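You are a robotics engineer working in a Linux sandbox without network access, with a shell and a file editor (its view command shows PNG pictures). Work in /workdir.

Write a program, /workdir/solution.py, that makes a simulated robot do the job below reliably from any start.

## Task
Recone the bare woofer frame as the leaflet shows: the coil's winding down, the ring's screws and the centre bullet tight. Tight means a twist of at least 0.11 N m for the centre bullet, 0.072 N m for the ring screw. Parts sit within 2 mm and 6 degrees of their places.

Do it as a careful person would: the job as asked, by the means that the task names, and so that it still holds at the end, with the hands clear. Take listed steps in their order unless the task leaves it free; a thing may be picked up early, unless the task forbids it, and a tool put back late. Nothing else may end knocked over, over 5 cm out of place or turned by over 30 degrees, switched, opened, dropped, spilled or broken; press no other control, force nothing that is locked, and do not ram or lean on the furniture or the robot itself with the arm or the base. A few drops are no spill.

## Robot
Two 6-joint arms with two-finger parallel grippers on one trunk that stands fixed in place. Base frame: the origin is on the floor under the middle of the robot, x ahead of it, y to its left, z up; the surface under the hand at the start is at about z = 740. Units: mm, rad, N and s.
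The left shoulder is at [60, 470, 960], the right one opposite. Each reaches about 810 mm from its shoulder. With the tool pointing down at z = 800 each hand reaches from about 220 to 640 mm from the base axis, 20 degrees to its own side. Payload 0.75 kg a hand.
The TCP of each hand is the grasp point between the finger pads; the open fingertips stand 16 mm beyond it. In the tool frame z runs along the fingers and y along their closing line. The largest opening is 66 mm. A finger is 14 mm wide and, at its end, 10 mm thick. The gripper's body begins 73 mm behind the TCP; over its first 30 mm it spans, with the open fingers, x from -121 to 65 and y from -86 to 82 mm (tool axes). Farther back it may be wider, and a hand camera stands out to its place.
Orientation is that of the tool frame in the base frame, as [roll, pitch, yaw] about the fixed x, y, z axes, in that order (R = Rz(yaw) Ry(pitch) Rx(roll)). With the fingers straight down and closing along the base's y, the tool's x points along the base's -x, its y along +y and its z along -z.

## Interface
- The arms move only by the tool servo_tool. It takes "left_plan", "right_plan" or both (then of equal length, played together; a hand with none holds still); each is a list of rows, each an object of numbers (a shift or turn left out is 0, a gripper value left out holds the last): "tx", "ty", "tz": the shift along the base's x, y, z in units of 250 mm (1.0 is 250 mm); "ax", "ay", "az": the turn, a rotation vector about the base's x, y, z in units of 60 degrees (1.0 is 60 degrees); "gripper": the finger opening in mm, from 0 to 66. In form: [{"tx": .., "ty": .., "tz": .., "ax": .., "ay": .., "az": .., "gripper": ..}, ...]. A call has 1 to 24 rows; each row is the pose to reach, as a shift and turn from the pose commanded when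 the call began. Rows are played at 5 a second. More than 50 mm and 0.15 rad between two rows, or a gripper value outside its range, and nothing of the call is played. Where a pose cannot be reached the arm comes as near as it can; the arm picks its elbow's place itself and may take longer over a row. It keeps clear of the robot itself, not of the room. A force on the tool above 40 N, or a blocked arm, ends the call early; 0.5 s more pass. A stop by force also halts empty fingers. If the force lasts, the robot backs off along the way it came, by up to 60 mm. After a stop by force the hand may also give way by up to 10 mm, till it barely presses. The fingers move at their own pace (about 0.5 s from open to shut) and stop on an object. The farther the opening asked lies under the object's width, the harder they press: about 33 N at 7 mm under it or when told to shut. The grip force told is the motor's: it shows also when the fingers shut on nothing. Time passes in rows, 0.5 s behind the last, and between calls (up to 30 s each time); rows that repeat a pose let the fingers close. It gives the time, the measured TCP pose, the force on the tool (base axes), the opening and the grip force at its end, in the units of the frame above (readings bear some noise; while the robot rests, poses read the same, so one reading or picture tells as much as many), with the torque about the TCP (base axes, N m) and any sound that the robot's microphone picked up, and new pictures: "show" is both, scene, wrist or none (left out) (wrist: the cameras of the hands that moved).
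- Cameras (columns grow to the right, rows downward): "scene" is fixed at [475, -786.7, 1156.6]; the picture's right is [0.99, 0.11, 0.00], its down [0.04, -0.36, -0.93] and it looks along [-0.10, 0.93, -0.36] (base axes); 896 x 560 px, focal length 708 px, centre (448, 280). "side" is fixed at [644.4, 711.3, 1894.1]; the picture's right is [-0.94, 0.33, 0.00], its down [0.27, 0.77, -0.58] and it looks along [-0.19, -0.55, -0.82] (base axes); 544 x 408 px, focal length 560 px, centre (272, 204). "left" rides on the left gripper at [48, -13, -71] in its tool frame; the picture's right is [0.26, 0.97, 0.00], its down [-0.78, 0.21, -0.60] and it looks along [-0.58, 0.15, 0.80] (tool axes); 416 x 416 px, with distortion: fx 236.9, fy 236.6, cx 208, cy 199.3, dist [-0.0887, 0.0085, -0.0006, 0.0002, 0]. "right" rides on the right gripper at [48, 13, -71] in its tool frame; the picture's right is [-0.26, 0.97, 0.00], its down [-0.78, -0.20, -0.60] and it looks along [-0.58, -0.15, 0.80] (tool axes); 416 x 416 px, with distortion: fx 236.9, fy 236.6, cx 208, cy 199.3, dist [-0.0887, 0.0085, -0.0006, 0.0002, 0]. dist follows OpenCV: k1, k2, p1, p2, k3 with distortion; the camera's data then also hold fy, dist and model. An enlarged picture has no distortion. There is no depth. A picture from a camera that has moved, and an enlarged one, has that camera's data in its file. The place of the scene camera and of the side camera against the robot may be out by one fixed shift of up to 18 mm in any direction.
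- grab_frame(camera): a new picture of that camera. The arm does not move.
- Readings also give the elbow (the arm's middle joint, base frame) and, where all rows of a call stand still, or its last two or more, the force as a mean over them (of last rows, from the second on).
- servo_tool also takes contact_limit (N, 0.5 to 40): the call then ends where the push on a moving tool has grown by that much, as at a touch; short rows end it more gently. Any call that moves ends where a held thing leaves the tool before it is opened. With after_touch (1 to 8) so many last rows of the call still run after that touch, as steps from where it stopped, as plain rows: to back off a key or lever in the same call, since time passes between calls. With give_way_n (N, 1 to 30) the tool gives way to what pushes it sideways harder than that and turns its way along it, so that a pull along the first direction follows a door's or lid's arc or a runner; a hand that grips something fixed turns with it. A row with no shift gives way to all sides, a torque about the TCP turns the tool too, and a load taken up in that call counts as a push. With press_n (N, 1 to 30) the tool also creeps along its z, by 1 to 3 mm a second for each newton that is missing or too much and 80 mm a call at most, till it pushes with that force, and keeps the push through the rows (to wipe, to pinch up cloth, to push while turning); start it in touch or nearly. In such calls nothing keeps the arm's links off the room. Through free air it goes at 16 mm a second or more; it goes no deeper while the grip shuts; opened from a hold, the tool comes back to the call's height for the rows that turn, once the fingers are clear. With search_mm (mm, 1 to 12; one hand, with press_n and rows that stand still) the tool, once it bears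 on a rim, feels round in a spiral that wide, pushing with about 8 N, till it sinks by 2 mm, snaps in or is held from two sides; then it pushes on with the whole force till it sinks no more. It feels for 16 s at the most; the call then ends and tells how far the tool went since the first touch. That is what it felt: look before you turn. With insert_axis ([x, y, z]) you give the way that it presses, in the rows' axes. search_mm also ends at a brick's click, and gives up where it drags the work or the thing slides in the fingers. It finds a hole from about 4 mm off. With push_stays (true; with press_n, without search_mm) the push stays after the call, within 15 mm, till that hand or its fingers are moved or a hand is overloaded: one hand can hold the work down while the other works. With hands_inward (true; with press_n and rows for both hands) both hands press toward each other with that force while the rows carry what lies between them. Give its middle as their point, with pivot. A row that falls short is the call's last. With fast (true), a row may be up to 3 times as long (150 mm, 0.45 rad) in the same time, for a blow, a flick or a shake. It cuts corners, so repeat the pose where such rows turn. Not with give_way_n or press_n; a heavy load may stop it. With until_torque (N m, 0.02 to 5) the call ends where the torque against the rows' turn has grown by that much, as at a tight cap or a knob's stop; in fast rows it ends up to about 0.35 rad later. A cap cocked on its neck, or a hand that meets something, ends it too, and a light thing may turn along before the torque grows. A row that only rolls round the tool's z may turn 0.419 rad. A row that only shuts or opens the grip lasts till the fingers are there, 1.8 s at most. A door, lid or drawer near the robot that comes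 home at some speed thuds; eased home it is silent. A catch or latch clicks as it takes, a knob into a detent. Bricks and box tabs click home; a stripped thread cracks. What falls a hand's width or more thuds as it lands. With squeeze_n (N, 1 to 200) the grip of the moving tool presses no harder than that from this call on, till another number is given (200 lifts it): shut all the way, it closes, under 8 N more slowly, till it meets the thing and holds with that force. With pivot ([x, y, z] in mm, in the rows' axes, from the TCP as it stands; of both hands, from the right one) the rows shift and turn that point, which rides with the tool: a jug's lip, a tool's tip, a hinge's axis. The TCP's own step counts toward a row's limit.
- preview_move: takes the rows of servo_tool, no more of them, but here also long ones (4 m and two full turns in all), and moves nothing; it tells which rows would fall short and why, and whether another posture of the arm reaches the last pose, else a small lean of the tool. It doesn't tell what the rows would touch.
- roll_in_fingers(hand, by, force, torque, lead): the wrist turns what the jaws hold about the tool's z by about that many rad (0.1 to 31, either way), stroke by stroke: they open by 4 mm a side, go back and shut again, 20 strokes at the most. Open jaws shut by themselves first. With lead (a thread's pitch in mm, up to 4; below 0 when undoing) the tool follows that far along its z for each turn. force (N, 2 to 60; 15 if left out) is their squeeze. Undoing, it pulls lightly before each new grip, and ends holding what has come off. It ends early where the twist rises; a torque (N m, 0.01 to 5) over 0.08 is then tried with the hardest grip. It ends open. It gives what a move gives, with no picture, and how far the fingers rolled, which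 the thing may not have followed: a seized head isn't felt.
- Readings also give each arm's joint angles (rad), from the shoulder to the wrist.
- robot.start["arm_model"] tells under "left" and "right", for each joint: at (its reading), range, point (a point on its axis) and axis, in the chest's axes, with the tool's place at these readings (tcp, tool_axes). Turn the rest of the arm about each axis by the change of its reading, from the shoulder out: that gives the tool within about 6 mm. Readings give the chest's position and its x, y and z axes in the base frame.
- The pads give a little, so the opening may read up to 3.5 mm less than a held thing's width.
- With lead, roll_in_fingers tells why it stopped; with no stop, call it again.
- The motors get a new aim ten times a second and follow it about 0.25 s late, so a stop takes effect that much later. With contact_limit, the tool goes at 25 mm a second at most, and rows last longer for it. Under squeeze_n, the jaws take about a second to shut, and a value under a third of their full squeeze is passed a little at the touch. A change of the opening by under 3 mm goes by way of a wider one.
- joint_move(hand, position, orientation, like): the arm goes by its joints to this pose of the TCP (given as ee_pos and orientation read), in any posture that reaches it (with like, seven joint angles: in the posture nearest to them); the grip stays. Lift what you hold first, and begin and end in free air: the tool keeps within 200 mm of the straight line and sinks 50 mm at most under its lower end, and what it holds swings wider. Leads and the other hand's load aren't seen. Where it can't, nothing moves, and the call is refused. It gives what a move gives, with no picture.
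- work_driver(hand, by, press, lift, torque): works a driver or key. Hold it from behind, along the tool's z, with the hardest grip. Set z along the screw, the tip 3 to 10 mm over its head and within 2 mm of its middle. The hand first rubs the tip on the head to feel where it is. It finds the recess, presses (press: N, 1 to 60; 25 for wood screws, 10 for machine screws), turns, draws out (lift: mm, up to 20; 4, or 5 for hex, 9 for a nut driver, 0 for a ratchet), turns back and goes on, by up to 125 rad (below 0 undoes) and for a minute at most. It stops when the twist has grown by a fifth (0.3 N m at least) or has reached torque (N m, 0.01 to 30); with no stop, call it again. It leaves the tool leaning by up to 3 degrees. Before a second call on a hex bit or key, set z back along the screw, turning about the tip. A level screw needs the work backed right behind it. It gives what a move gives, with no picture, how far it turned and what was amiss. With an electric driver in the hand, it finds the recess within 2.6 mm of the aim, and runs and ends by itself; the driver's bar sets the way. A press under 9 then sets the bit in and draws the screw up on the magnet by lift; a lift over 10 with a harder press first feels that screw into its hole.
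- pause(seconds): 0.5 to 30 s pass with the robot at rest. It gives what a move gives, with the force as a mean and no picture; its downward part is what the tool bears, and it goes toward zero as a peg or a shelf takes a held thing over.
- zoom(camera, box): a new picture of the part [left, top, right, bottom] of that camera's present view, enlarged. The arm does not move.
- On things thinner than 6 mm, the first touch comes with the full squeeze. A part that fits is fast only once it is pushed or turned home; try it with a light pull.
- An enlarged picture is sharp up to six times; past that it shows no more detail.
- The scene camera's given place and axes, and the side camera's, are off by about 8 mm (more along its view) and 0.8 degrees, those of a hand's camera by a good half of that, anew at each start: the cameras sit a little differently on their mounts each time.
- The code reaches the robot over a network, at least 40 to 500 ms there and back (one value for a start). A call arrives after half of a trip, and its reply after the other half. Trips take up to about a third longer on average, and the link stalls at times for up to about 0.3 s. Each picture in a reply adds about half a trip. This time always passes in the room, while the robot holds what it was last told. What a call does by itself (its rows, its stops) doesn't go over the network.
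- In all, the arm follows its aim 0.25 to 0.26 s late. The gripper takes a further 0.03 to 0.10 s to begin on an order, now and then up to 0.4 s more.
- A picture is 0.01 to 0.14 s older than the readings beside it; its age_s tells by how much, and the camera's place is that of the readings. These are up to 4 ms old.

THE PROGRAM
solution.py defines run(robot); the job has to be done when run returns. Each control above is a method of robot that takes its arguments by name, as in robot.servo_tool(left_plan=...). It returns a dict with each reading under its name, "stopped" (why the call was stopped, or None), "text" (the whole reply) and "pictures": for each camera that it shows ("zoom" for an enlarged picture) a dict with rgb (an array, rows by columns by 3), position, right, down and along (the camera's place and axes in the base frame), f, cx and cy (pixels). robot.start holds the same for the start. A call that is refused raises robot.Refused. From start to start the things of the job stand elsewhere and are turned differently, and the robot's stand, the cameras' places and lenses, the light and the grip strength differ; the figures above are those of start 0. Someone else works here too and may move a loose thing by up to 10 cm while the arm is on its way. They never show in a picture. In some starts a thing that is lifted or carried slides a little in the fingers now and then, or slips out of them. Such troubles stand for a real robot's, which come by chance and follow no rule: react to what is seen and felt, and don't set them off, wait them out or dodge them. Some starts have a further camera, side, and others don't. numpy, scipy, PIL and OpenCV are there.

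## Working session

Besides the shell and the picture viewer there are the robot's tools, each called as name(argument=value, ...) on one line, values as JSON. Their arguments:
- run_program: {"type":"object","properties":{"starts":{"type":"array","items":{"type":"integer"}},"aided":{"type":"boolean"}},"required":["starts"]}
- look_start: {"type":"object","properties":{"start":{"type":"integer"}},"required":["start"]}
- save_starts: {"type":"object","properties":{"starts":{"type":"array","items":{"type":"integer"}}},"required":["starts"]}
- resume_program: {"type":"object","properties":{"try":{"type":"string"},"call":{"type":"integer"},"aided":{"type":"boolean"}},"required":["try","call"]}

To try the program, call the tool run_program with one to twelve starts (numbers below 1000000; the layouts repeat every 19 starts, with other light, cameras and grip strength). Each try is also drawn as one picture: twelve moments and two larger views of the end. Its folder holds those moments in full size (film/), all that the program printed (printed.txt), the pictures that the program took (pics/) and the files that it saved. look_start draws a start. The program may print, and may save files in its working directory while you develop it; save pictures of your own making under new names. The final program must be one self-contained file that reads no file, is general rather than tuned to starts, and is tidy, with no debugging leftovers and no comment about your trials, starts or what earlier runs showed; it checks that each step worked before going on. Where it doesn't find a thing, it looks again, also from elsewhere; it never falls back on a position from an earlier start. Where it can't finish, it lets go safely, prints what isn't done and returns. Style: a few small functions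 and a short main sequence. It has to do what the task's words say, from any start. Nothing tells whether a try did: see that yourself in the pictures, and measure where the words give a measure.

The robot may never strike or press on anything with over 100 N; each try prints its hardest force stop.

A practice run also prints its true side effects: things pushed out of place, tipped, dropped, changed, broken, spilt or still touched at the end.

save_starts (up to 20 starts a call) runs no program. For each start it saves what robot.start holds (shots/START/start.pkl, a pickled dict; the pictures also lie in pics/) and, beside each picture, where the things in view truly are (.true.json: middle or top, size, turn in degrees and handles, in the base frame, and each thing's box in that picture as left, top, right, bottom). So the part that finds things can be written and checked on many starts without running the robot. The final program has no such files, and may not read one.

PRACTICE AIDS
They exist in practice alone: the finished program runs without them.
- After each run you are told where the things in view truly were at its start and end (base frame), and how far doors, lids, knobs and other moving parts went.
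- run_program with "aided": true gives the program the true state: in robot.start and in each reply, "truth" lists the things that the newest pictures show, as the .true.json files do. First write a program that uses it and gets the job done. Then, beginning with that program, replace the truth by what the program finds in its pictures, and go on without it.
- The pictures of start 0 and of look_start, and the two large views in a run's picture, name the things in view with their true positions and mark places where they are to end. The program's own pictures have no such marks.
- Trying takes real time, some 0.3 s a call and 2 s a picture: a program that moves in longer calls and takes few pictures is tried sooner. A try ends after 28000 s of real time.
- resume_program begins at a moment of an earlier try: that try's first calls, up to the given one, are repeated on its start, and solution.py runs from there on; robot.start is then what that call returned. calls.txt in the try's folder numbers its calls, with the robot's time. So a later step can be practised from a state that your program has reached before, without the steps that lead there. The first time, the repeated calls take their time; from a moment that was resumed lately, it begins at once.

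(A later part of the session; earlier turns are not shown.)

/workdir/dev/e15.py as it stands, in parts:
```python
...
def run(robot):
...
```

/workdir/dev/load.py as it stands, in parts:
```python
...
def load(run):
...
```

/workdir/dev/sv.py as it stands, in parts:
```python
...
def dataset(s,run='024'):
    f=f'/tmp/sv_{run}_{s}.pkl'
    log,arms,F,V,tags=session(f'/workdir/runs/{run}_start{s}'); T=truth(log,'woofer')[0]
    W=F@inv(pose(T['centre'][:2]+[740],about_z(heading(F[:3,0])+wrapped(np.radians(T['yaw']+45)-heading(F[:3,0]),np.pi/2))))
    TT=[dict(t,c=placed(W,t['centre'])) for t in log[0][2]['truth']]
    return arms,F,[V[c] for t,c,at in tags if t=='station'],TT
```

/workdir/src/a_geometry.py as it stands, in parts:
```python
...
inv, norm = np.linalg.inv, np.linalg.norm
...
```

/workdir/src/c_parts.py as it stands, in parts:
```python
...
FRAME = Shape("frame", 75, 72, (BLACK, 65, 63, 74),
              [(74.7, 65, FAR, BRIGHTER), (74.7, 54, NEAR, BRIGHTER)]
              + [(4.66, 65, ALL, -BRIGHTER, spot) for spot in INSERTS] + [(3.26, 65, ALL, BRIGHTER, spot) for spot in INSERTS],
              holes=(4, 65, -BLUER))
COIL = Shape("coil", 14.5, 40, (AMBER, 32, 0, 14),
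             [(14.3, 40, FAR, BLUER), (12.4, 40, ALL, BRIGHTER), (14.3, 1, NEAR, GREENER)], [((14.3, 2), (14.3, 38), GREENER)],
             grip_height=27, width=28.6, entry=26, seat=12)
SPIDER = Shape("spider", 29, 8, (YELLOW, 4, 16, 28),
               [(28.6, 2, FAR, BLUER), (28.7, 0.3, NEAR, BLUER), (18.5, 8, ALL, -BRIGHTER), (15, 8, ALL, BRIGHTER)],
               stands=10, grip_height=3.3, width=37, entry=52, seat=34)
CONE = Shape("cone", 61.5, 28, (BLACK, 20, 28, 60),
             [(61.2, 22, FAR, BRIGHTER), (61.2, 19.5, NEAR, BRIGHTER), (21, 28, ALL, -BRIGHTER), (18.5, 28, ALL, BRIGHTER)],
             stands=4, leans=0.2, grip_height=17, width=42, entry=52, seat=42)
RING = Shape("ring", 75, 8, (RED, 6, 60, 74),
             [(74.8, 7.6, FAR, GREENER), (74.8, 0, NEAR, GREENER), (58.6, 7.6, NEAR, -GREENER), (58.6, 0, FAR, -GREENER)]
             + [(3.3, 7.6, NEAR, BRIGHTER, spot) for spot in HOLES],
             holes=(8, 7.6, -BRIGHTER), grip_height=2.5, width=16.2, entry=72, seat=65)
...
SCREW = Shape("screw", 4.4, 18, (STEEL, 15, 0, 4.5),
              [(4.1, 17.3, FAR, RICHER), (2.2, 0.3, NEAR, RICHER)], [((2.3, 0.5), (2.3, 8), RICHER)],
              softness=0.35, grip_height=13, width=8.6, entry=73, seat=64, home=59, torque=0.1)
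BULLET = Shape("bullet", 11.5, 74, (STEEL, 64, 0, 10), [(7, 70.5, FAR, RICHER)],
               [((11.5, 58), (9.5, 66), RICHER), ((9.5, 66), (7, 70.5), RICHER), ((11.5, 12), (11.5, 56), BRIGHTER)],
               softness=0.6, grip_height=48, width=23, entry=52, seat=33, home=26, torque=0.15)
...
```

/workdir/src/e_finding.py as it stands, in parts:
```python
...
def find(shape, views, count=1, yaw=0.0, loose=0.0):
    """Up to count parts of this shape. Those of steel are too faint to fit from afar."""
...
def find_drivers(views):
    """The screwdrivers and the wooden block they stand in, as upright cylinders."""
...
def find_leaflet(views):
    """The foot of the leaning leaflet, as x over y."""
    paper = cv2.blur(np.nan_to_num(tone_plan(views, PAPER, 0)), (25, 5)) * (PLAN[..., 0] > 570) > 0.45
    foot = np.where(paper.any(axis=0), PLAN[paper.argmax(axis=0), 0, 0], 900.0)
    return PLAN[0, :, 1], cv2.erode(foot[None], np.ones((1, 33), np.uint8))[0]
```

```bash
cd /workdir; cat build.sh dev/rec.py dev/aid.py dev/trace.py dev/e15.py dev/sv.py dev/q24.py dev/lib.py dev/show.py dev/load.py
```

```text
#!/bin/bash
# build.sh [dev file]: library pieces + recorder + experiment
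cd /workdir; if [ -n "$1" ]; then cat src/[a-y]_*.py dev/rec.py "$@" > solution.py; else cat src/*.py > solution.py; fi; python3 -m py_compile solution.py
import numpy as np, pickle, time
from scipy.spatial.transform import Rotation as Rot
np.set_printoptions(precision=2,suppress=True,linewidth=200)
class Rec:
    def __init__(s,robot):
        s.r=robot; s.log=[('start',{},s.strip(robot.start))]; s.start=robot.start; s.Refused=robot.Refused; s.last=dict(robot.start)
    def strip(s,r):
        d=dict(r)
        if 'pictures' in d: d['pictures']={c:{k:v for k,v in p.items() if k!='rgb'} for c,p in d['pictures'].items()}
        return d
    def __getattr__(s,n):
        def f(**k):
            t=time.time(); r=getattr(s.r,n)(**k); s.log.append((n,k,dict(s.strip(r),wall=(t,time.time(),time.process_time())))); s.last.update(r); return r
        return f
    def save(s): pickle.dump(s.log,open('log.pkl','wb'))
def tr(R,name): return [t for t in R.start['truth'] if name in t['name']]
def parkpose(a): return pose([300,a.side*500,1040],hand_down(0))
def aided_setup(R,which=('left','right')):
    arms=[Arm(R,'left'),Arm(R,'right')]
    for a in arms: a.follow(a.arc(parkpose(a)))
    t=tr(R,'woofer')[0]; F=pose(t['centre'][:2]+[740],about_z(np.radians(t['yaw']+45)))
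    for a in arms:
        if a.name in which:
            calibrate(a,F,0); a.follow(a.arc(parkpose(a))); print(a.name,np.degrees(a.error[:6]),a.error[6:9],a.error[11:14])
    pickle.dump(([a.error for a in arms],F),open('cal.pkl','wb'))
    return arms,F
OUT=[];TAGS=[]
def say(*a): OUT.append(' '.join(str(x) for x in a))
def force(a): return np.array(a.reply[a.name+'_wrist_force'])
def snap(a,p,r,tag,**k):
    v=look(a,p,r,**k); TAGS.append((tag,len(a.robot.log)-1,None)); return v
def mark(at): TAGS[-1]=TAGS[-1][:2]+(at,)
def resumed(robot,run):
    now=dict(robot.start); first=pickle.load(open(f'/workdir/runs/{run}/log.pkl','rb'))[0][2]
    R=Rec(robot); R.start=dict(first); R.start['pictures']={c:dict(p,rgb=np.zeros((416,416,3),np.uint8)) for c,p in first['pictures'].items()}
    R.log=[('start',{},first),('now',{},R.strip({k:v for k,v in now.items() if k!='pictures'}))]
    arms=[Arm(R,'left'),Arm(R,'right')]; err,F=pickle.load(open(f'/workdir/runs/{run}/cal.pkl','rb'))
    for a,e in zip(arms,err): a.error=e
    r=R.pause(seconds=.5)
    for a in arms: a.note(r)
    pickle.dump((err,F),open('cal.pkl','wb'))
    return R,arms,F
def finish(R):
    R.save(); pickle.dump(TAGS,open('tags.pkl','wb')); open('out.txt','w').write('\n'.join(OUT)+'\n')
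NAMES={'bare woofer frame':FRAME,'voice coil':COIL,'spider ring':SPIDER,'paper cone':CONE,'clamp ring':RING,'ring screw':SCREW,'centre bullet':BULLET}
def true_room(room,T):
    room.parts=[];room.fixtures=[];frame=None
    for t in T:
        c=np.array(t['centre'],float)
        if t['name'] in NAMES:
            sh=NAMES[t['name']]; p=Part(sh,pose(c-[0,0,sh.height/2],about_z(np.radians(t['yaw']+(45 if sh is FRAME else 22.5))))); room.parts.append(p); p.tilt=t.get('tilt',0)
            if sh is FRAME: frame=p
        if t['name']=='electric cross screwdriver':
            x,y=c[:2]; room.fixtures=[(x,y,32,967),(x,y-86,20,938)]+[(x,y+d,36,796) for d in (25,-10,-45,-80,-115)]
        if t['name']=='leaflet':
            d=level(np.radians(t['yaw'])); n=level(np.radians(t['yaw']-90)); e=[c+n*t['size'][1]/2+s*210*d for s in(1,-1)]
            room.leaflet=([e[0][1]-41,e[0][1]-40,e[1][1]+40,e[1][1]+41],[900,e[0][0],e[1][0],900])
    return frame
_fit=fit
def fit(shape,guess,views,spread,reaches=(4,2,1,.5)):
    at,q=_fit(shape,guess,views,spread,reaches); g=gap(guess,at)
    import sys as _s; who=_s._getframe(2).f_code.co_name
    if who not in('calibrate',):
        say('  fit',who,shape.name,[v.call for v in views],g[:3],np.degrees(g[3:]),round(q,2),'at',at[:3,3])
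        for v in views: TAGS.append((f'{who} {shape.name} {q:.2f}',v.call,at))
    return at,q
_vi=View.__init__
def _init(s,arm,*a,**k): _vi(s,arm,*a,**k); s.call=len(arm.robot.log)-1
View.__init__=_init
_c=Arm.correct
def _correct(a,goal,sink,*p,**k):
    r=_c(a,goal,sink,*p,**k); g=gap(goal,a.tool()); say('      c',len(a.robot.log)-1,g[:3],round(np.degrees(norm(g[3:])),1),force(a),r['stopped'] or ''); return r
Arm.correct=_correct
_n=Arm.note
def _note(a,r):
    _n(a,r); x=[l for l in r.get('text','').split('\n') if not l.startswith(('left_','right_','clock','chest','left joints','right joints','stops so'))]
    if x and hasattr(a,'mount'): say('    !!',len(a.robot.log)-1,x)
    return r
Arm.note=_note
_g=Arm.grip
def _grip(a,o,**k): r=_g(a,o,**k); say('    grip',len(a.robot.log)-1,o,a.opening,r[a.name+'_finger_force']); return r
Arm.grip=_grip
def truth_now(R):
    T={}
    for t in R.grab_frame(camera='scene').get('truth',[]): T.setdefault(t['name'],[]).append((t['centre'],t.get('yaw'),t.get('tilt'),t.get('foot_top_z')))
    return T
def station(arm,y):
    cam=pose([280,y,1150],about_y(-0.08)@np.array([[0,-1,0],[-1,0,0],[0,0,-1.]]))
    return cam@inv(arm.eye())
def tag(t,at=None,arm=None): TAGS.append((t,len(arm.robot.log)-1,at))
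def park(arm,room,frame):
    target=frame.at[:3,3]+60*UP
    s=np.array([60,target[1]-arm.side*max(430,400+arm.side*target[1]),-330]); slope=np.arctan2(norm(s[:2]),-s[2])
    travel(arm,room,aimed(arm,target,hand_down(heading(s),slope-0.68),norm(s)))
def run(robot):
    R=Rec(robot); arms=[Arm(R,'left'),Arm(R,'right')]; L,Rr=arms
    try:
        blind=Room(); room=Room(); frame=true_room(room,R.start['truth'])
        if room.leaflet==([0],[900]): room.leaflet=([0,1],[600,600])
        for arm,y in((L,330),(Rr,-110),(Rr,-330),(L,110)):
            arm.follow(arm.arc(station(arm,y)))
            for box in([0,0,232,232],[184,0,416,232]): View(arm,box); tag('station',None,arm)
        for arm in arms: park(arm,blind,frame)
        for rm,n,dist,nm in((blind,7,(250,420),'high'),(room,9,(125,210),'low')):
            for arm in arms:
                P=viewpoints(arm,rm,frame.at[:3,3]+65*UP,n,dist); say(arm.name,nm,len(P))
                for i,t in enumerate(P):
                    travel(arm,rm,t); v,at,q=sight(arm,arms,frame); tag(f'{nm} frame {q:.2f}',at,arm); say(round(q,2),gap(frame.at,at)[:3])
                    if i in(1,4): look(arm,placed(arm.tool(),[3,0,14]),50,blank=False); tag('tips',None,arm)
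                park(arm,rm,frame); v,at,q=sight(arm,arms,frame); tag(f'rest frame {q:.2f}',at,arm); say('rest',round(q,2),gap(frame.at,at)[:3])
            adjust(arms,frame)
        say(truth_now(R))
    finally:
        pickle.dump(([a.error for a in arms],frame.at),open('cal.pkl','wb')); finish(R)
exec(open('/workdir/dev/lib.py').read())
import os,time
def dataset(s,run='024'):
    f=f'/tmp/sv_{run}_{s}.pkl'
    log,arms,F,V,tags=session(f'/workdir/runs/{run}_start{s}'); T=truth(log,'woofer')[0]
    W=F@inv(pose(T['centre'][:2]+[740],about_z(heading(F[:3,0])+wrapped(np.radians(T['yaw']+45)-heading(F[:3,0]),np.pi/2))))
    TT=[dict(t,c=placed(W,t['centre'])) for t in log[0][2]['truth']]
    return arms,F,[V[c] for t,c,at in tags if t=='station'],TT
exec(open('/workdir/dev/sv.py').read())
NM={FRAME:'woofer',CONE:'cone',SPIDER:'spider',RING:'clamp',COIL:'coil',BULLET:'bullet',SCREW:'ring screw'}
for s in sys.argv[1:]:
    arms,F,views,TT=dataset(s); t0=time.time(); o=s
    d=[t for t in TT if t['name'].startswith('electric')][0]['c']; D=find_drivers(views); o+=f' drv {(D[0][:2]-d[:2]).round()}'; y,x=find_leaflet(views); k=(x<900)&(abs(y)<380); o+=f' leaf {x[k].min():.0f} y {y[k].min():.0f} {y[k].max():.0f}' if k.any() else ''
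    for sh in NM:
        tr=[t for t in TT if NM[sh] in t['name']]; P=find(sh,views,len(tr)+(sh is SCREW)); o+=f' | {sh.name}'
        for p in P:
            t=min(tr,key=lambda t:norm(t['c']-p.middle())); o+=f' {norm(t["c"]-p.middle()):.1f}'
            if sh is CONE: o+=f' t{np.degrees(np.arccos(min(1,p.at[2,2]))):.0f}/{t["tilt"]}'
            if sh.holes: o+=f' y{wrapped(np.degrees(heading(p.at[:3,0]))-t["yaw"]-45*(sh is FRAME),360/sh.holes[0]):.1f}'
            if sh not in(RING,SCREW):
                for v in views: v.blank(p.hull())
    print(o,round(time.time()-t0,1))
# offline use of the library
import sys,pickle,glob,json; sys.path.insert(0,'/workdir/dev'); sys.path.insert(0,'/workdir')
for f in sorted(glob.glob('/workdir/src/[a-y]_*.py')): exec(compile(open(f).read(),f,'exec'))
from load import load
from mont import mont
np.set_printoptions(precision=2,suppress=True,linewidth=200)
class Fake:
    def __init__(s,log):
        s.start=dict(log[0][2]); s.start['pictures']={c:dict(p,rgb=np.zeros((416,416,3),np.uint8)) for c,p in s.start['pictures'].items()}
    def zoom(s,**k): return {'pictures':{'zoom':s.next}}
def replay(run):
    log,P=load(run); R=Fake(log); arms={n:Arm(R,n) for n in('left','right')}; V=[]
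    for p in P:
        if p['cam'] in arms and 'dist' not in p:
            R.next=p; a=arms[p['cam']]; a.note(p['read']); v=View(a,[0]*4); v.call=p['call']; v.opening=a.opening; v.file=p['file']; V.append(v)
    return log,arms,V
def truth(log,name): return [t for t in log[0][2]['truth'] if name in t['name']]
def draw(v,shape=None,at=None,k=2,edges=True):
    im=cv2.resize(v.rgb,None,fx=k,fy=k,interpolation=cv2.INTER_CUBIC); m=cv2.resize(np.isnan(v.colours[...,0]).astype(np.uint8),None,fx=k,fy=k)
    cv2.drawContours(im,cv2.findContours(m,0,1)[0],-1,(255,0,255),1)
    if shape is not None:
        P,_,_=shape.outline((inv(at)@v.camera())[:3,3])
        for u in v.pixels(placed(at,P)): cv2.circle(im,tuple(np.round((u+.5)*k-.5).astype(int).tolist()),1,(0,255,255),-1)
        if edges:
            for u in Edges(v,shape,at,.5).found: cv2.circle(im,tuple(np.round((u+.5)*k-.5).astype(int).tolist()),1,(255,0,0),-1)
    return im
def session(run):
    log,arms,V=replay(run); err,F=pickle.load(open(run+'/cal.pkl','rb'))
    arms['left'].error,arms['right'].error=err
    log,P=load(run); R=arms['left'].robot; V={}
    for p in P:
        if p['cam'] in arms and 'dist' not in p:
            R.next=p; a=arms[p['cam']]; a.note(p['read']); v=View(a,[0]*4); v.call=p['call']; v.opening=a.opening; v.file=p['file']; V[v.call]=v
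    try: tags=pickle.load(open(run+'/tags.pkl','rb'))
    except Exception: tags=[]
    return log,arms,F,V,tags
# show.py run [substring ...] : montage of tagged views with outlines
exec(open('/workdir/dev/lib.py').read())
log,arms,F,V,tags=session(sys.argv[1]); SH={s.name:s for s in(FRAME,COIL,SPIDER,CONE,RING,SCREW,BULLET)}
ims=[]
for t,c,at in tags:
    if len(sys.argv)>2 and not any(k in t for k in sys.argv[2:]): continue
    im=draw(V[c],SH[t.split()[1]] if at is not None else None,at,1); cv2.putText(im,f'{t} {c}',(3,14),0,.5,(255,255,0)); ims.append(im)
mont(ims[:20],'v/a.png',5 if len(ims)>12 else 4,380 if len(ims)>12 else 416)
import pickle,glob,json,numpy as np,cv2
from PIL import Image
def load(run):
    log=pickle.load(open(f'{run}/log.pkl','rb'))
    fs=sorted([f for f in glob.glob(f'{run}/pics/*.png') if not f.split('/')[-1].startswith('000_')],key=lambda f:int(f.split('/')[-1].split('_')[0]))
    n=sum(len(r.get("pictures") or {}) for _,_,r in log[1:]); fs=fs[len(fs)-n:]
    out=[];last=dict(log[0][2]);i=0
    for k,(n,a,r) in enumerate(log[1:]):
        last.update({x:y for x,y in r.items() if x!='pictures'})
        for c,p in (r.get('pictures') or {}).items():
            p=dict(p); p['file']=fs[i]; i+=1; p['rgb']=np.array(Image.open(p['file']).convert('RGB')); p['cam']=a.get('camera',c); p['read']=dict(last); p['call']=k+1
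            out.append(p)
    return log,out
```

View /workdir/start0/pics/000_scene.png

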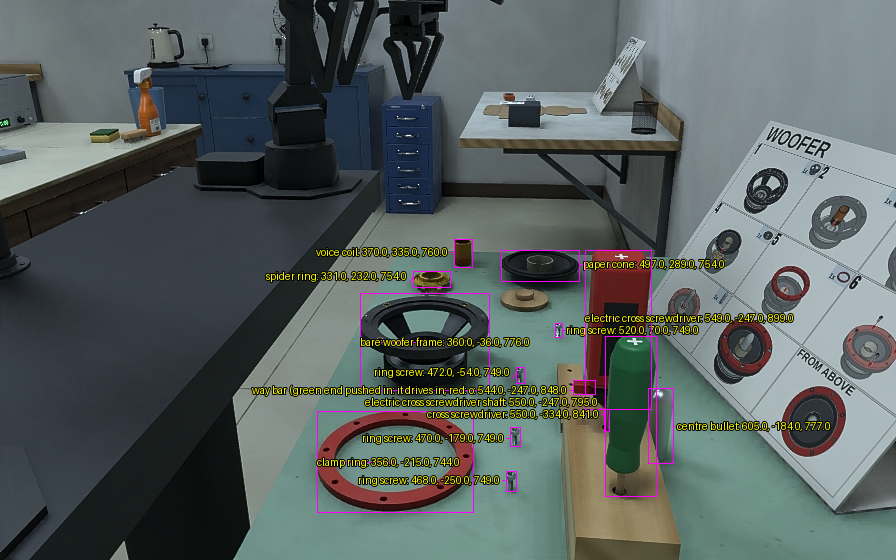

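```bash
cd /workdir; for f in e8 e10 e11 e13 e14; do echo "#### $f"; cat dev/$f.py; done; ls runs | tr '\n' ' '
```

```text
#### e8
OUT=[]
def say(*a): OUT.append(' '.join(str(x) for x in a))
def snap(a,p,r,tag,**k):
    v=look(a,p,r,**k); TAGS.append((tag,len(a.robot.log)-1,None)); return v
TAGS=[]
def goto(a,T,z=930):
    up=lambda T:shifted(T,[0,0,max(0,z-T[2,3])])
    a.move(up(a.tool())); a.follow(a.arc(up(T))); a.move(T)
def force(a): return np.array(a.reply[a.name+'_wrist_force'])
def pick(a,w,shape,at,spin,tilt,spread=(3,3,.5,0,0,0)):
    g=grasp(shape,spin,tilt); width=GRIPS[shape.name][1]; a.grip(min(66,width+16))
    goto(a,at@g@pose([0,0,-55])); mid=lambda:placed(at,[0,0,shape.height/2]); rad=np.hypot(shape.radius,shape.height/2)+5
    v=snap(a,mid(),rad,'pre '+shape.name); at0=at; at,q=fit(shape,at,[v],spread); say(shape.name,'seen',gap(at0,at)[:3],round(q,2)); TAGS[-1]=TAGS[-1][:2]+(at,)
    a.move(shifted(at@g,[0,0,14]),pace=15); n=len(a.robot.log); say('glide',a.glide(at@g)[:3],len(a.robot.log)-n)
    v=snap(a,mid(),rad,'open '+shape.name); TAGS[-1]=TAGS[-1][:2]+(at,)
    a.grip(0,squeeze_n=20); a.grip(0); held=inv(a.tool())@at; say('opening',a.opening,a.reply[a.name+'_finger_force'],'tool miss',gap(a.tool(),at@g)[:3])
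    a.move(shifted(a.tool(),[0,0,60]),pace=15)
    return inhand(a,shape,held)
def inhand(a,shape,held):
    at=a.tool()@held; rad=np.hypot(shape.radius,shape.height/2)+5
    v=snap(a,placed(at,[0,0,shape.height/2]),rad,'held '+shape.name)
    B=np.kron(np.eye(2),held[:3,:3]); B=np.diag([2,.5,1,.01,.06,.02 if shape is RING else 0])@B
    at2,q=fit(shape,at,[v],B); h2=inv(v.tool())@at2; TAGS[-1]=TAGS[-1][:2]+(at2,)
    say('in hand',gap(held,h2)[:3],np.degrees(gap(held,h2)[3:]),round(q,2),a.opening); return h2
def put(a,w,shape,held,goal,entry,off=(0,0),release=True):
    rise=entry-goal[2,3]
    goto(a,shifted(goal,[0,0,rise+14])@inv(held)); held=inhand(a,shape,held)
    T=shifted(goal,[*off,0])@inv(held); n=len(a.robot.log); say('glide',a.glide(shifted(T,[0,0,rise+2]),.4)[:3],len(a.robot.log)-n,force(a))
    f0=force(a)[2]
    for i in range(14):
        m=gap(a.tool(),T); a.correct(shifted(T,[0,0,-m[2]-4]),(.3,.3,1)); say('   ',gap(T,a.tool())[:3],force(a),a.reply['stopped'] or '')
        if force(a)[2]>f0+7: break
    inhand(a,shape,held); snap(w,placed(goal,[0,0,15]),80,'put '+shape.name)
    if release:
        a.move(shifted(a.tool(),[0,0,.01])); a.grip(GRIPS[shape.name][1]+10); a.move(shifted(a.tool(),[0,0,50]),pace=15)
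        v=snap(a,placed(goal,[0,0,shape.height/2]),shape.radius+15,'after '+shape.name); at,q=fit(shape,goal,[v],[2,2,3,.03,.03,.02]); say('after',gap(goal,at)[:3],np.degrees(gap(goal,at)[3:]),round(q,2)); TAGS[-1]=TAGS[-1][:2]+(at,)
def spun(goal,held,yaw):
    T=goal@inv(held); return goal@pose(rotation=about_z(yaw-heading(-T[:3,0])))
def run(robot):
    R=Rec(robot)
    try:
        (L,Rr),F=aided_setup(R)
        Rr.follow(Rr.arc(aimed(Rr,F[:3,3]+[0,0,50],hand_down(1.7,.3),380)))
        for shape,n,z,entry in ((COIL,'coil',15,26),(SPIDER,'spider',34,55),(CONE,'cone',42,55)):
            c=np.array(tr(R,n)[0]['centre']); at=pose(c-[0,0,shape.height/2])
            held=pick(L,Rr,shape,at,heading(c-L.shoulder),0,(3,3,1,.03*(shape is CONE),.03*(shape is CONE),0))
            put(L,Rr,shape,held,spun(shifted(F,[0,0,z]),held,heading(F[:3,3]-L.shoulder)),740+entry)
    finally:
        R.save(); pickle.dump(TAGS,open('tags.pkl','wb')); open('out.txt','w').write('\n'.join(OUT))
#### e10
def insert(arm,other,room,frame,place):
    shape=arm.load.shape
    _,spun=easiest(arm,room,shape,frame.at@place,inv(arm.load.at),[frame]); place=inv(frame.at)@spun
    tool=lambda h:shifted(frame.at@place,h*UP)@inv(arm.load.at)
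    rise=shape.entry-shape.seat
    travel(arm,room,tool(rise+50))
    refit(frame,[eyed(other,frame)],[3,3,0,0,0,.03])
    arm.move(tool(rise+16),pace=15); weigh_grip(arm)
    arm.glide(tool(rise+2),.4)
    say('lowered',lower(arm,tool(0),2))
    snap(other,(frame.at@place)[:3,3],40 if shape.radius<20 else 90,'in '+shape.name)
def run(robot):
    R,arms,F=resumed(robot,'012_start1')
    try:
        room=Room(); frame=true_room(room,R.start['truth']); room.parts=[p for p in room.parts if p.shape not in(COIL,SPIDER,CONE)]
        for a in arms: rest(a,room,frame)
        for a in arms: refit(frame,[eyed(a,frame)],[3,3,0,0,0,.03])
        part=[p for p in room.parts if p.shape is RING][0]; place=pose([0,0,65],about_z(np.pi/8))
        arm,grip,part.at=plan(arms,room,part,frame.at@place,frame); other=arms[arm is arms[0]]
        pick(arm,room,part,grip); insert(arm,other,room,frame,place); let_go(arm)
        p=Part(RING,frame.at@place); refit(p,[eyed(a,p) for a in arms],[2,2,3,.03,.03,.02]); rest(arm,room,frame)
        say(truth_now(R))
    finally: finish(R)
#### e11
def run(robot):
    R,arms,F=resumed(robot,'015_start1'); L,Rr=arms
    try:
        room=Room(); frame=true_room(room,R.start['truth']); room.parts=[p for p in room.parts if p.shape not in(COIL,SPIDER,CONE,RING)]
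        Rr.move(shifted(Rr.tool(),45*UP),pace=12); rest(Rr,room,frame)
        frame.at=F=shifted(F,[.5,.8,0])
        ring=Part(RING,F@pose([0,0,65],about_z(np.pi/8))); refit(ring,[eyed(L,ring)],[2,2,0,0,0,.02])
        part=min([p for p in room.parts if p.shape is SCREW],key=lambda p:norm(p.at[:2,3]-[494,101]))
        k=int(np.argmin(norm(placed(F,INSERTS)-L.shoulder,axis=1))); place=pose(INSERTS[k]+[0,0,59])
        grip=pose([0,0,14]-hand_down(0)@np.array([1.,0,16]),hand_down(0))
        _,part.at=easiest(L,room,SCREW,part.at,grip,[part])
        pick(L,room,part,grip); say('held',inv(L.load.at)[:3,3])
        arm=L; shape=SCREW
        _,spun=easiest(arm,room,shape,frame.at@place,inv(arm.load.at),[frame]); place=inv(frame.at)@spun
        tool=lambda h:shifted(frame.at@place,h*UP)@inv(arm.load.at)
        travel(arm,room,tool(14+50))
        refit(ring,[eyed(L,ring)],[2,2,0,0,0,.02]); frame.at=ring.at@inv(pose([0,0,65],about_z(np.pi/8)))
        arm.move(tool(14+16),pace=15); weigh_grip(arm)
        arm.glide(tool(14+2),.4); snap(L,placed(frame.at@place,[0,0,20]),20,'over screw')
        say('lowered',lower(arm,tool(0),0))
        snap(L,placed(frame.at@place,[0,0,15]),20,'in screw'); snap(Rr,placed(frame.at@place,[0,0,15]),20,'in screw')
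        arm.relax(); say(truth_now(R)['ring screw'])
    finally: finish(R)
#### e13
def twist(a): return float(np.array(a.reply[a.name+'_moment'])@forward(a.q)[:3,2])
def stroke(a,angle,opening,still=0,**k):
    n=int(abs(angle)/.4)+1; st=np.r_[0,0,0,a.aim*angle]
    return a.play([np.zeros(6)]*4+[st*(i+1)/n for i in range(n)]+[st]*still,gripper=opening,**k)
def run(robot):
    R,arms,F=resumed(robot,'018_start1'); L,Rr=arms; a=L
    try:
        def state():
            T=truth_now(R); return str([(s[0],s[1]) for s in T['ring screw'] if s[0][2]>790]+[T['bare woofer frame'][0][:2]])
        a.grip(18); a.move(shifted(a.tool(),50*UP),pace=12)
        hole=np.array([317.2,131.5,813]); S=2.4
        T=pose(hole+16*UP,hand_down(heading(hole-a.shoulder)+S/2)); a.follow(a.arc(shifted(T,50*UP))); a.take_aim(); say('q5',a.q[5],a.tool()[:3,3]-T[:3,3])
        a.move(shifted(T,18*UP),pace=15)
        a.glide(shifted(T,1.5*UP),.6)
        for i in range(20):
            sq=15 if i<16 else 25 if i<18 else 200
            q0=a.q[5]; r=stroke(a,S,0,5,squeeze_n=sq); e=a.tool()[:3,3]-T[:3,3]; s=f'{i} end {e} dq5 {a.q[5]-q0:.4f} tw {twist(a):.3f} F {force(a)} open {a.opening} {r["left_finger_force"]}'
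            if i==0: say(r['text'])
            a.note(R.pause(seconds=1.)); s+=f' p {twist(a):.3f}'
            stroke(a,-S,17,2); e=a.tool()[:3,3]-T[:3,3]; say(s,'| back',e,round(twist(a),3),state())
        snap(L,hole,20,'roll screw'); snap(Rr,hole,20,'roll screw')
    finally: finish(R)
#### e14
def twist(a): return float(np.array(a.reply[a.name+'_moment'])@forward(a.q)[:3,2])
def roll(a,angle,pace=.4,**k):
    n=int(abs(angle)/pace)+1; st=np.r_[0,0,0,a.aim*angle]
    return a.play([st*(i+1)/n for i in range(n)],**k)
def run(robot):
    R,arms,F=resumed(robot,'021_start1'); L,Rr=arms; a=L
    try:
        def state():
            T=truth_now(R); return str([(s[0],s[1]) for s in T['ring screw'] if s[0][2]>790]+[T['bare woofer frame'][0][:2]])
        hole=np.array([319,130.5,813]); T0=pose(hole+16*UP,hand_down(heading(hole-a.shoulder)+.3))
        for sq,x,z in ((0,0,8),(200,0,1.5),(200,0,0),(200,3.3,0),(200,6,0),(200,-2,0),(10,3.3,0),(200,3.3,1.5)):
            T=T0@pose([-x,0,0]); a.grip(18); a.move(shifted(T,16*UP),pace=15); a.take_aim(); a.glide(shifted(T,z*UP),.7,9)
            if sq: a.grip(0,squeeze_n=sq); a.grip(0)
            D=[];M=[]; piv=[float(v) for v in forward(a.q)[:3,0]*x]
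            roll(a,.4,.2,pivot=piv)
            for i in range(3):
                for s in(-1,1):
                    piv=[float(v) for v in forward(a.q)[:3,0]*x]
                    if s<0 and sq: a.grip(14)
                    q0=a.q[5]; r=roll(a,s*.4,.2,pivot=piv); D.append(round((s*.4-a.q[5]+q0)*1000,1)); M.append(round(twist(a),2))
                    if s<0 and sq: a.grip(0); a.grip(0)
            say('RES',sq,x,z,D,M,r['left_finger_force'],a.opening,a.tool()[:3,3]-T0[:3,3],state())
    finally: finish(R)
002_start1 003_start1 004_start0 004_start10 005_start1 006_start1 006_start20 007_start1 008_start1 009_start7 010_start7 011_start10 012_start1 013_start1 014_start1 015_start1 016_start1 017_start1 018_start1 019_start1 020_start1 021_start1 022_start1 023_start1 024_start0 024_start1 024_start11 024_start14 024_start15 024_start17 024_start2 024_start3 024_start4 024_start5 024_start6 024_start8 
```

```bash
cd /workdir; cat > /tmp/mv.py <<'E'
import pickle,glob,numpy as np,ast
for r in sorted(glob.glob('runs/024_start*')):
    log=pickle.load(open(r+'/log.pkl','rb')); A=log[0][2]['truth']; B=log[-1][2].get('truth',[])
    o=[]
    for b in B:
        c=[a for a in A if a['name']==b['name']]
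        if c:
            d=min(np.linalg.norm(np.subtract(a['centre'],b['centre'])) for a in c)
            if d>1.5: o.append((b['name'],round(d)))
    print(r,len(A),len(B),o,log[-1][2].get('clock'))
E
python3 /tmp/mv.py; cat runs/024_start0/printed.txt | tail -20; ls runs/024_start0
```

```text
runs/024_start0 14 15 [] 151.4
runs/024_start1 15 14 [] None
runs/024_start11 15 15 [] None
runs/024_start14 14 15 [] None
runs/024_start15 15 13 [] None
runs/024_start17 15 15 [] None
runs/024_start2 14 14 [] None
runs/024_start3 14 15 [] None
runs/024_start4 14 15 [] None
runs/024_start5 14 15 [] None
runs/024_start6 16 15 [] None
runs/024_start8 14 14 [] None
Traceback (most recent call last):
  File "solution.py", line 801, in run
    travel(arm,rm,t); v,at,q=sight(arm,arms,frame); tag(f'{nm} frame {q:.2f}',at,arm); say(round(q,2),gap(frame.at,at)[:3])
    ~~~~~~^^^^^^^^^^
  File "solution.py", line 604, in travel
    raise Trouble(f"the {arm.name} arm was stopped on its way: {arm.reply['stopped']}")
<run_path>.Trouble: the left arm was stopped on its way: stopped in row 3 (left hand): the force on the tool passed its limit at 40 N (the readings are from after the stop); the commanded pose is now the measured one
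cal.pkl
calls.txt
film
film.png
log.pkl
out.txt
pics
printed.txt
solution.py
tags.pkl
```

```bash
cd /workdir; cat runs/012_start1/out.txt | cut -c1-150 | head -70; echo; grep -v "^      c" runs/018_start1/out.txt | cut -c1-170 | head -30; grep "^      c" runs/018_start1/out.txt | tail -22;  grep RES runs/023_start1/out.txt | cut -c1-220
```

```text
coil seen [-0.22 -1.41  1.71] 0.74
glide [ 0.16 -0.19 -0.29] 3
opening 28.1 18.1 tool miss [ 0.96 -0.2   0.8 ]
in hand [-0.51 -0.65  0.09] [-0.03 -0.93  0.01] 0.77 28.1
in hand [-0.06  0.   -0.37] [-0.14 -0.53  0.08] 0.56 28.1
glide [-0.34 -0.13  2.  ] 7 [-12.7  15.3   2.2]
    [0.54 0.22 9.62] [-6.8  8.3  4.6] 
    [ 0.65 -0.19  5.33] [-7.6  9.3  4.2] 
    [ 0.94 -0.81  3.02] [0.  0.4 6.3] 
    [ 1.23 -1.13 -0.09] [ 0.1 -1.3  8.3] 
    [ 1.33 -1.53 -0.59] [ 3.4 -3.5 14.6] 
in hand [-1.79  0.68  2.77] [-0.26  0.43  0.16] 0.49 28.0
after [ 2.5  -3.47 -0.22] [-2.03 -2.69  0.  ] 0.59
spider seen [ 1.71 -0.53  1.06] 0.69
glide [-0.   -0.2   0.22] 6
opening 35.9 17.9 tool miss [-1.01 -0.79  0.33]
in hand [-0.17  1.06 -0.21] [0.06 1.06 0.07] 0.74 35.8
in hand [ 0.24 -0.09 -0.32] [0.4  0.26 0.06] 0.83 35.8
glide [-0.35  0.01 -0.21] 14 [-9.2 11.6 -1. ]
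    [ 0.64 -0.52 23.2 ] [-0.2  1.1  2.8] 
    [ 1.63 -1.63 22.78] [-0.6  2.4  6. ] 
    [ 1.72 -2.25 19.38] [-0.3  1.3  5.3] 
    [ 1.92 -2.06 16.37] [ 2.9 -3.7  6.3] 
in hand [ 0.1  -0.02 -0.1 ] [0.09 0.34 0.11] 0.83 35.8
after [ 0.59 -2.25  3.2 ] [0.68 1.33 0.03] 0.71
cone seen [ 2.47 -1.99  1.57] 0.97
glide [0.25 0.43 0.28] 13
opening 39.9 18.0 tool miss [-0.15  0.03  0.07]
in hand [-0.44 -0.05 -0.01] [-0.06 -0.12  0.09] 0.97 39.9
in hand [ 0.04 -0.01  0.  ] [0.03 0.19 0.11] 0.91 39.9
glide [-0.01 -0.19 -0.17] 10 [-9.8 13.3 -1. ]
    [ 0.68 -1.22 15.45] [-8.1  8.1  3.4] 
    [ 1.76 -2.84 13.73] [-0.6 -1.6  5.5] 
    [ 2.58 -1.66 10.43] [ 2.3 -2.9  5.6] 
    [ 1.39 -0.27  4.85] [-1.5  2.8  3.6] 
    [ 1.58 -1.19  2.64] [ 3.2 -3.3  5.9] 
    [ 1.77 -1.5   1.54] [-3.9  5.7  9. ] 
in hand [ 0.57 -0.26 -1.06] [0.19 0.45 0.12] 0.69 39.6
after [ 0.89 -2.17  3.4 ] [-0.02  0.03 -0.  ] 0.81

before [([322.0, 137.0, 813.0], 135.0, 0, [804.0, 822.0])] [([360.0, 80.0, 776.0], -101.0, 0, [740.0, 812.0])] tool [322.52 135.42 832.31] 0.0695096858405649 [ 0.1 -0.2 -
    !! 4 ['fingers rolled: 0.401', 'strokes: 2', 'stopped: the twist at the wrist rose to the torque asked for']
by 1.5 [([323.0, 137.0, 813.0], 120.0, 0, [804.0, 822.0])] [([360.0, 80.0, 776.0], -101.0, 0, [740.0, 812.0])] tool [322.84 134.93 832.4 ] 0.902745987166571 [ 5.1 -5.9  1
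    !! 8 ['fingers rolled: 1.326', 'strokes: 5', 'stopped: the arm has no room for the strokes']
by 6 [([319.0, 135.0, 812.0], 46.0, 0, [803.0, 821.0])] [([359.0, 80.0, 776.0], -99.0, 0, [740.0, 812.0])] tool [319.31 133.99 831.24] 3.0643171141102434 [ 5.1 -6.6  3.1]
    !! 12 ['fingers rolled: 2.496', 'strokes: 6', 'stopped: the arm has no room for the strokes']
by 12 [([315.0, 132.0, 812.0], -85.0, 0, [803.0, 821.0])] [([357.0, 79.0, 776.0], -97.0, 0, [740.0, 812.0])] tool [316.21 129.77 831.67] 3.0636989395819056 [-1.8  2.   0.
    !! 16 ['fingers rolled: 0.227', 'strokes: 2', 'stopped: the twist at the wrist rose to the torque asked for']
by 12 [([316.0, 133.0, 812.0], -100.0, 0, [803.0, 821.0])] [([358.0, 79.0, 776.0], -97.0, 0, [740.0, 812.0])] tool [315.5  128.48 831.66] 0.5904570191720886 [-3.   3.7 -0
    !! 20 ['fingers rolled: 1.257', 'strokes: 2', 'stopped: the twist at the wrist rose to the torque asked for']
by 12 [([317.0, 132.0, 812.0], -174.0, 0, [803.0, 821.0])] [([358.0, 79.0, 776.0], -97.0, 0, [740.0, 812.0])] tool [316.39 130.65 830.66] 0.8097654057938657 [-2.6  4.4 -0
RES 0 0 8 [np.float64(-16.5), np.float64(15.1), np.float64(-17.2), np.float64(17.8), np.float64(-14.5), np.float64(16.2)] [0.07, -0.08, 0.08, -0.03, 0.07, -0.03] 0.0 17.8 [-0.89  0.48  5.69] [([318.0, 130.0, 808.0], 64.0
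RES 200 0 1.5 [np.float64(-9.5), np.float64(13.2), np.float64(-11.0), np.float64(6.8), np.float64(-11.3), np.float64(11.0)] [0.05, -0.05, -0.01, -0.07, 0.02, -0.06] 25.9 7.4 [ 0.6  -0.85  1.16] [([319.0, 131.0, 808.0], 6
RES 200 0 0 [np.float64(-21.2), np.float64(28.4), np.float64(-22.9), np.float64(32.0), np.float64(-20.8), np.float64(14.7)] [0.02, -0.23, 0.2, -0.3, -0.02, -0.14] 26.6 8.0 [0.3  0.14 0.34] [([319.0, 131.0, 808.0], 63.0),
RES 200 3.3 0 [np.float64(-25.1), np.float64(34.2), np.float64(-20.9), np.float64(25.7), np.float64(-27.9), np.float64(28.2)] [0.03, -0.23, -0.0, -0.19, 0.05, -0.17] 25.7 7.9 [ 1.47 -3.77  0.34] [([318.0, 130.0, 808.0], 
RES 200 6 0 [np.float64(-21.7), np.float64(19.9), np.float64(-21.4), np.float64(18.3), np.float64(-27.0), np.float64(23.2)] [0.01, -0.15, 0.15, -0.09, 0.03, -0.11] 20.6 0.0 [ 8.44 -5.94  0.42] [([318.0, 132.0, 808.0], 64
RES 200 -2 0 [np.float64(-18.7), np.float64(-2.4), np.float64(8.5), np.float64(0.1), np.float64(2.1), np.float64(0.1)] [-0.03, -0.08, 0.09, 0.01, 0.06, -0.05] 26.1 7.5 [ 2.15 -1.09  1.38] [([319.0, 133.0, 808.0], 63.0), 
RES 10 3.3 0 [np.float64(-18.2), np.float64(20.4), np.float64(-27.5), np.float64(23.8), np.float64(-24.2), np.float64(25.5)] [0.18, -0.13, 0.17, -0.15, 0.04, -0.17] 14.6 8.4 [ 3.08 -2.58  0.27] [([319.0, 132.0, 808.0], 6
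RES 200 3.3 1.5 [np.float64(-11.9), np.float64(28.9), np.float64(-16.0), np.float64(31.4), np.float64(-19.4), np.float64(22.4)] [-0.02, -0.17, -0.03, -0.31, -0.03, -0.17] 26.1 8.2 [ 1.97 -3.57  0.35] [([318.0, 131.0, 808
```

```bash
cd /workdir; grep -v "^      c\|grip\|fit" runs/021_start1/out.txt | cut -c1-260 | head -50; cat > /tmp/prof.py <<'E'
import sys; sys.argv=['x']
exec(open('/workdir/dev/sv.py').read())
import cProfile,pstats
arms,F,views,TT=dataset('1')
def go():
    find_drivers(views); find_leaflet(views)
    for sh in (FRAME,CONE,SPIDER,RING,COIL,BULLET,SCREW): find(sh,views,4 if sh is SCREW else 1)
cProfile.run('go()','/tmp/p.out'); pstats.Stats('/tmp/p.out').sort_stats('cumtime').print_stats(22)
E
python3 /tmp/prof.py | cut -c1-150 | tail -30
```

```text
q5 -1.2338325321002512 [-0.97  1.65 50.03]
clock: 680.7
left_ee_pos: [316.2, 131.0, 828.0]
left_orientation: [-3.138, -0.001, 1.035]
left_wrist_force: [-1.3, 2.0, 4.1]
left_mean force: [-1.58, 2.22, 3.37]
left_moment: [0.15, 0.03, 0.02]
left_finger_force: 17.0
left_joint angles: [0.923, 0.447, 0.0, 1.754, -0.002, 0.942, -1.182]
left_elbow: [170.2, 322.0, 1206.5]
right_ee_pos: [217.5, -349.7, 1044.6]
right_orientation: [-3.086, 0.305, -1.619]
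right_wrist_force: [-0.1, -0.2, 0.7]
right_mean force: [-0.15, 0.1, -0.02]
right_moment: [0.0, 0.03, -0.01]
right_finger_force: 0.0
right_joint angles: [0.401, -0.686, 0.0, 2.241, 0.251, 1.405, -1.133]
right_elbow: [-71.5, -526.6, 1229.1]
left joints allow a turn about the tool's z of: [1.745, -4.189]
chest position: [-0.1, -0.1, 959.9]
chest axes: [[1.0, 0.0, 0.0], [0.0, 1.0, 0.0], [0.0, 0.0, 1.0]]
stops so far: 1, the hardest at 40 N
0 end [0.62 1.06 0.55] dq5 2.4005 tw -0.020 F [-1.3  2.   4.1] open 8.1 17.0 p -0.010 | back [0.02 0.07 0.35] 0.06 [([317.0, 133.0, 812.0], 41.0), ([358.0, 79.0, 776.0], -98.0)]
1 end [0.83 0.36 0.54] dq5 2.3888 tw -0.009 F [ 2.8 -2.6  7.4] open 7.9 17.7 p -0.009 | back [ 0.41 -0.74  0.44] 0.13 [([317.0, 132.0, 811.0], -95.0), ([359.0, 78.0, 776.0], -98.0)]
2 end [0.82 0.16 0.24] dq5 2.3921 tw 0.051 F [ 2.9 -4.3  4.3] open 7.8 18.2 p 0.011 | back [ 0.12 -0.13  0.65] 0.11 [([318.0, 132.0, 811.0], 134.0), ([359.0, 78.0, 776.0], -98.0)]
3 end [1.32 0.26 0.54] dq5 2.3880 tw 0.072 F [ 2.4 -3.6  7.1] open 8.1 18.1 p 0.051 | back [0.32 0.36 0.24] 0.02 [([318.0, 132.0, 811.0], -3.0), ([359.0, 78.0, 776.0], -98.0)]
4 end [1.02 0.16 0.34] dq5 2.4015 tw 0.020 F [-1.2  2.   3.5] open 7.9 18.8 p 0.020 | back [-1.2  -1.62  0.74] -0.01 [([318.0, 132.0, 810.0], -137.0), ([359.0, 78.0, 776.0], -98.0)]
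5 end [1.22 0.36 0.54] dq5 2.3911 tw 0.051 F [ 3.  -3.5  7. ] open 7.9 17.2 p 0.031 | back [-0.09 -0.63  0.64] -0.009 [([318.0, 132.0, 810.0], 85.0), ([359.0, 78.0, 776.0], -98.0)]
6 end [1.52 0.45 0.34] dq5 2.3912 tw 0.030 F [ 2.1 -3.1  4.6] open 8.2 16.1 p 0.030 | back [ 0.61 -0.14  0.64] 0.0 [([318.0, 132.0, 810.0], -48.0), ([359.0, 78.0, 776.0], -98.0)]
7 end [ 1.22 -0.15  0.24] dq5 2.3929 tw -0.020 F [ 1.1 -3.   7.7] open 8.1 15.3 p -0.009 | back [ 0.32 -0.33  0.55] 0.08 [([318.0, 132.0, 810.0], 176.0), ([359.0, 78.0, 776.0], -98.0)]
8 end [1.22 0.16 0.45] dq5 2.3889 tw -0.051 F [-5.2  8.4  0.2] open 8.1 17.7 p -0.011 | back [ 0.91 -0.94  0.44] 0.07 [([318.0, 132.0, 809.0], 41.0), ([359.0, 78.0, 776.0], -98.0)]
9 end [ 1.11 -0.64  0.45] dq5 2.3994 tw 0.010 F [ 2.2 -2.1  5.7] open 8.2 18.3 p 0.040 | back [-0.6  -1.83  0.45] 0.071 [([318.0, 131.0, 809.0], -96.0), ([359.0, 77.0, 776.0], -98.0)]
10 end [ 1.32 -0.24  0.44] dq5 2.3844 tw -0.031 F [-4.3  6.5  2.9] open 8.1 15.0 p -0.041 | back [ 0.39 -1.94  0.44] -0.06 [([318.0, 131.0, 809.0], 134.0), ([359.0, 77.0, 776.0], -98.0)]
11 end [ 1.22 -0.24  0.44] dq5 2.3918 tw 0.001 F [ 1.9 -3.7  7.6] open 8.2 19.4 p 0.031 | back [-0.4  -1.63  0.44] 0.02 [([318.0, 131.0, 808.0], -3.0), ([359.0, 77.0, 776.0], -98.0)]
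12 end [ 1.42 -0.15  0.44] dq5 2.3929 tw 0.071 F [ 3.  -3.3  6. ] open 7.9 17.7 p 0.031 | back [1.02 0.06 0.44] 0.02 [([318.0, 131.0, 808.0], -138.0), ([359.0, 77.0, 776.0], -98.0)]
13 end [ 0.91 -0.44  0.44] dq5 2.3971 tw -0.000 F [-2.2  2.9  2.4] open 8.1 17.6 p 0.020 | back [-0.39 -1.33  0.55] 0.06 [([318.0, 131.0, 808.0], 93.0), ([359.0, 77.0, 776.0], -98.0)]
14 end [ 1.12 -0.44  0.34] dq5 2.3810 tw -0.081 F [-4.1  6.8  5.4] open 8.1 16.6 p -0.091 | back [-0.3  -1.83  0.25] -0.02 [([318.0, 131.0, 808.0], 88.0), ([359.0, 77.0, 776.0], -98.0)]
15 end [ 1.31 -0.54  0.44] dq5 2.3867 tw 0.010 F [-2.2  2.7  1.3] open 7.9 17.1 p -0.000 | back [-0.29 -1.93  0.35] 0.209 [([318.0, 131.0, 808.0], 84.0), ([359.0, 77.0, 776.0], -98.0)]
16 end [2.32 0.45 0.44] dq5 2.3850 tw -0.068 F [ 4.6 -2.1 12.3] open 7.6 26.2 p -0.048 | back [-0.59 -1.22  0.45] 0.11 [([318.0, 131.0, 808.0], 78.0), ([359.0, 77.0, 776.0], -98.0)]
17 end [2.02 0.05 0.74] dq5 2.3899 tw 0.009 F [-5.1  6.8  2.5] open 7.9 25.8 p -0.051 | back [-1.8  -2.92  0.35] 0.128 [([318.0, 131.0, 808.0], 74.0), ([359.0, 77.0, 776.0], -98.0)]
18 end [3.03 0.74 0.53] dq5 2.3830 tw 0.023 F [ 4.8 -2.7  7.2] open 7.8 26.3 p 0.023 | back [ 0.41 -1.04  0.24] 0.08 [([320.0, 130.0, 808.0], 72.0), ([361.0, 75.0, 776.0], -98.0)]
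19 end [3.63 0.73 0.33] dq5 2.3840 tw -0.069 F [1.6 1.  3.1] open 8.0 26.0 p 0.020 | back [-0.1  -2.13  0.34] -0.0 [([319.0, 131.0, 808.0], 70.0), ([360.0, 77.0, 776.0], -98.0)]
         2140654 function calls (2140333 primitive calls) in 14.448 seconds

   Ordered by: cumulative time
   List reduced from 318 to 22 due to restriction <22>

   ncalls  tottime  percall  cumtime  percall filename:lineno(function)
        1    0.000    0.000   14.448   14.448 {built-in method builtins.exec}
        1    0.000    0.000   14.448   14.448 <string>:1(<module>)
        1    0.000    0.000   14.448   14.448 /tmp/prof.py:5(go)
        7    0.001    0.000   14.169    2.024 /workdir/src/e_finding.py:69(find)
        5    0.000    0.000   10.299    2.060 /workdir/src/e_finding.py:59(settle)
       10    0.004    0.000   10.281    1.028 /workdir/src/d_vision.py:98(refit)
     1729    0.079    0.000    8.311    0.005 /workdir/src/d_vision.py:105(misses)
    13912    0.126    0.000    7.305    0.001 /workdir/src/d_vision.py:89(misses)
    14253    0.269    0.000    7.012    0.000 /workdir/src/d_vision.py:41(pixels)
    14829    0.062    0.000    6.292    0.000 /workdir/src/d_vision.py:38(camera)
```

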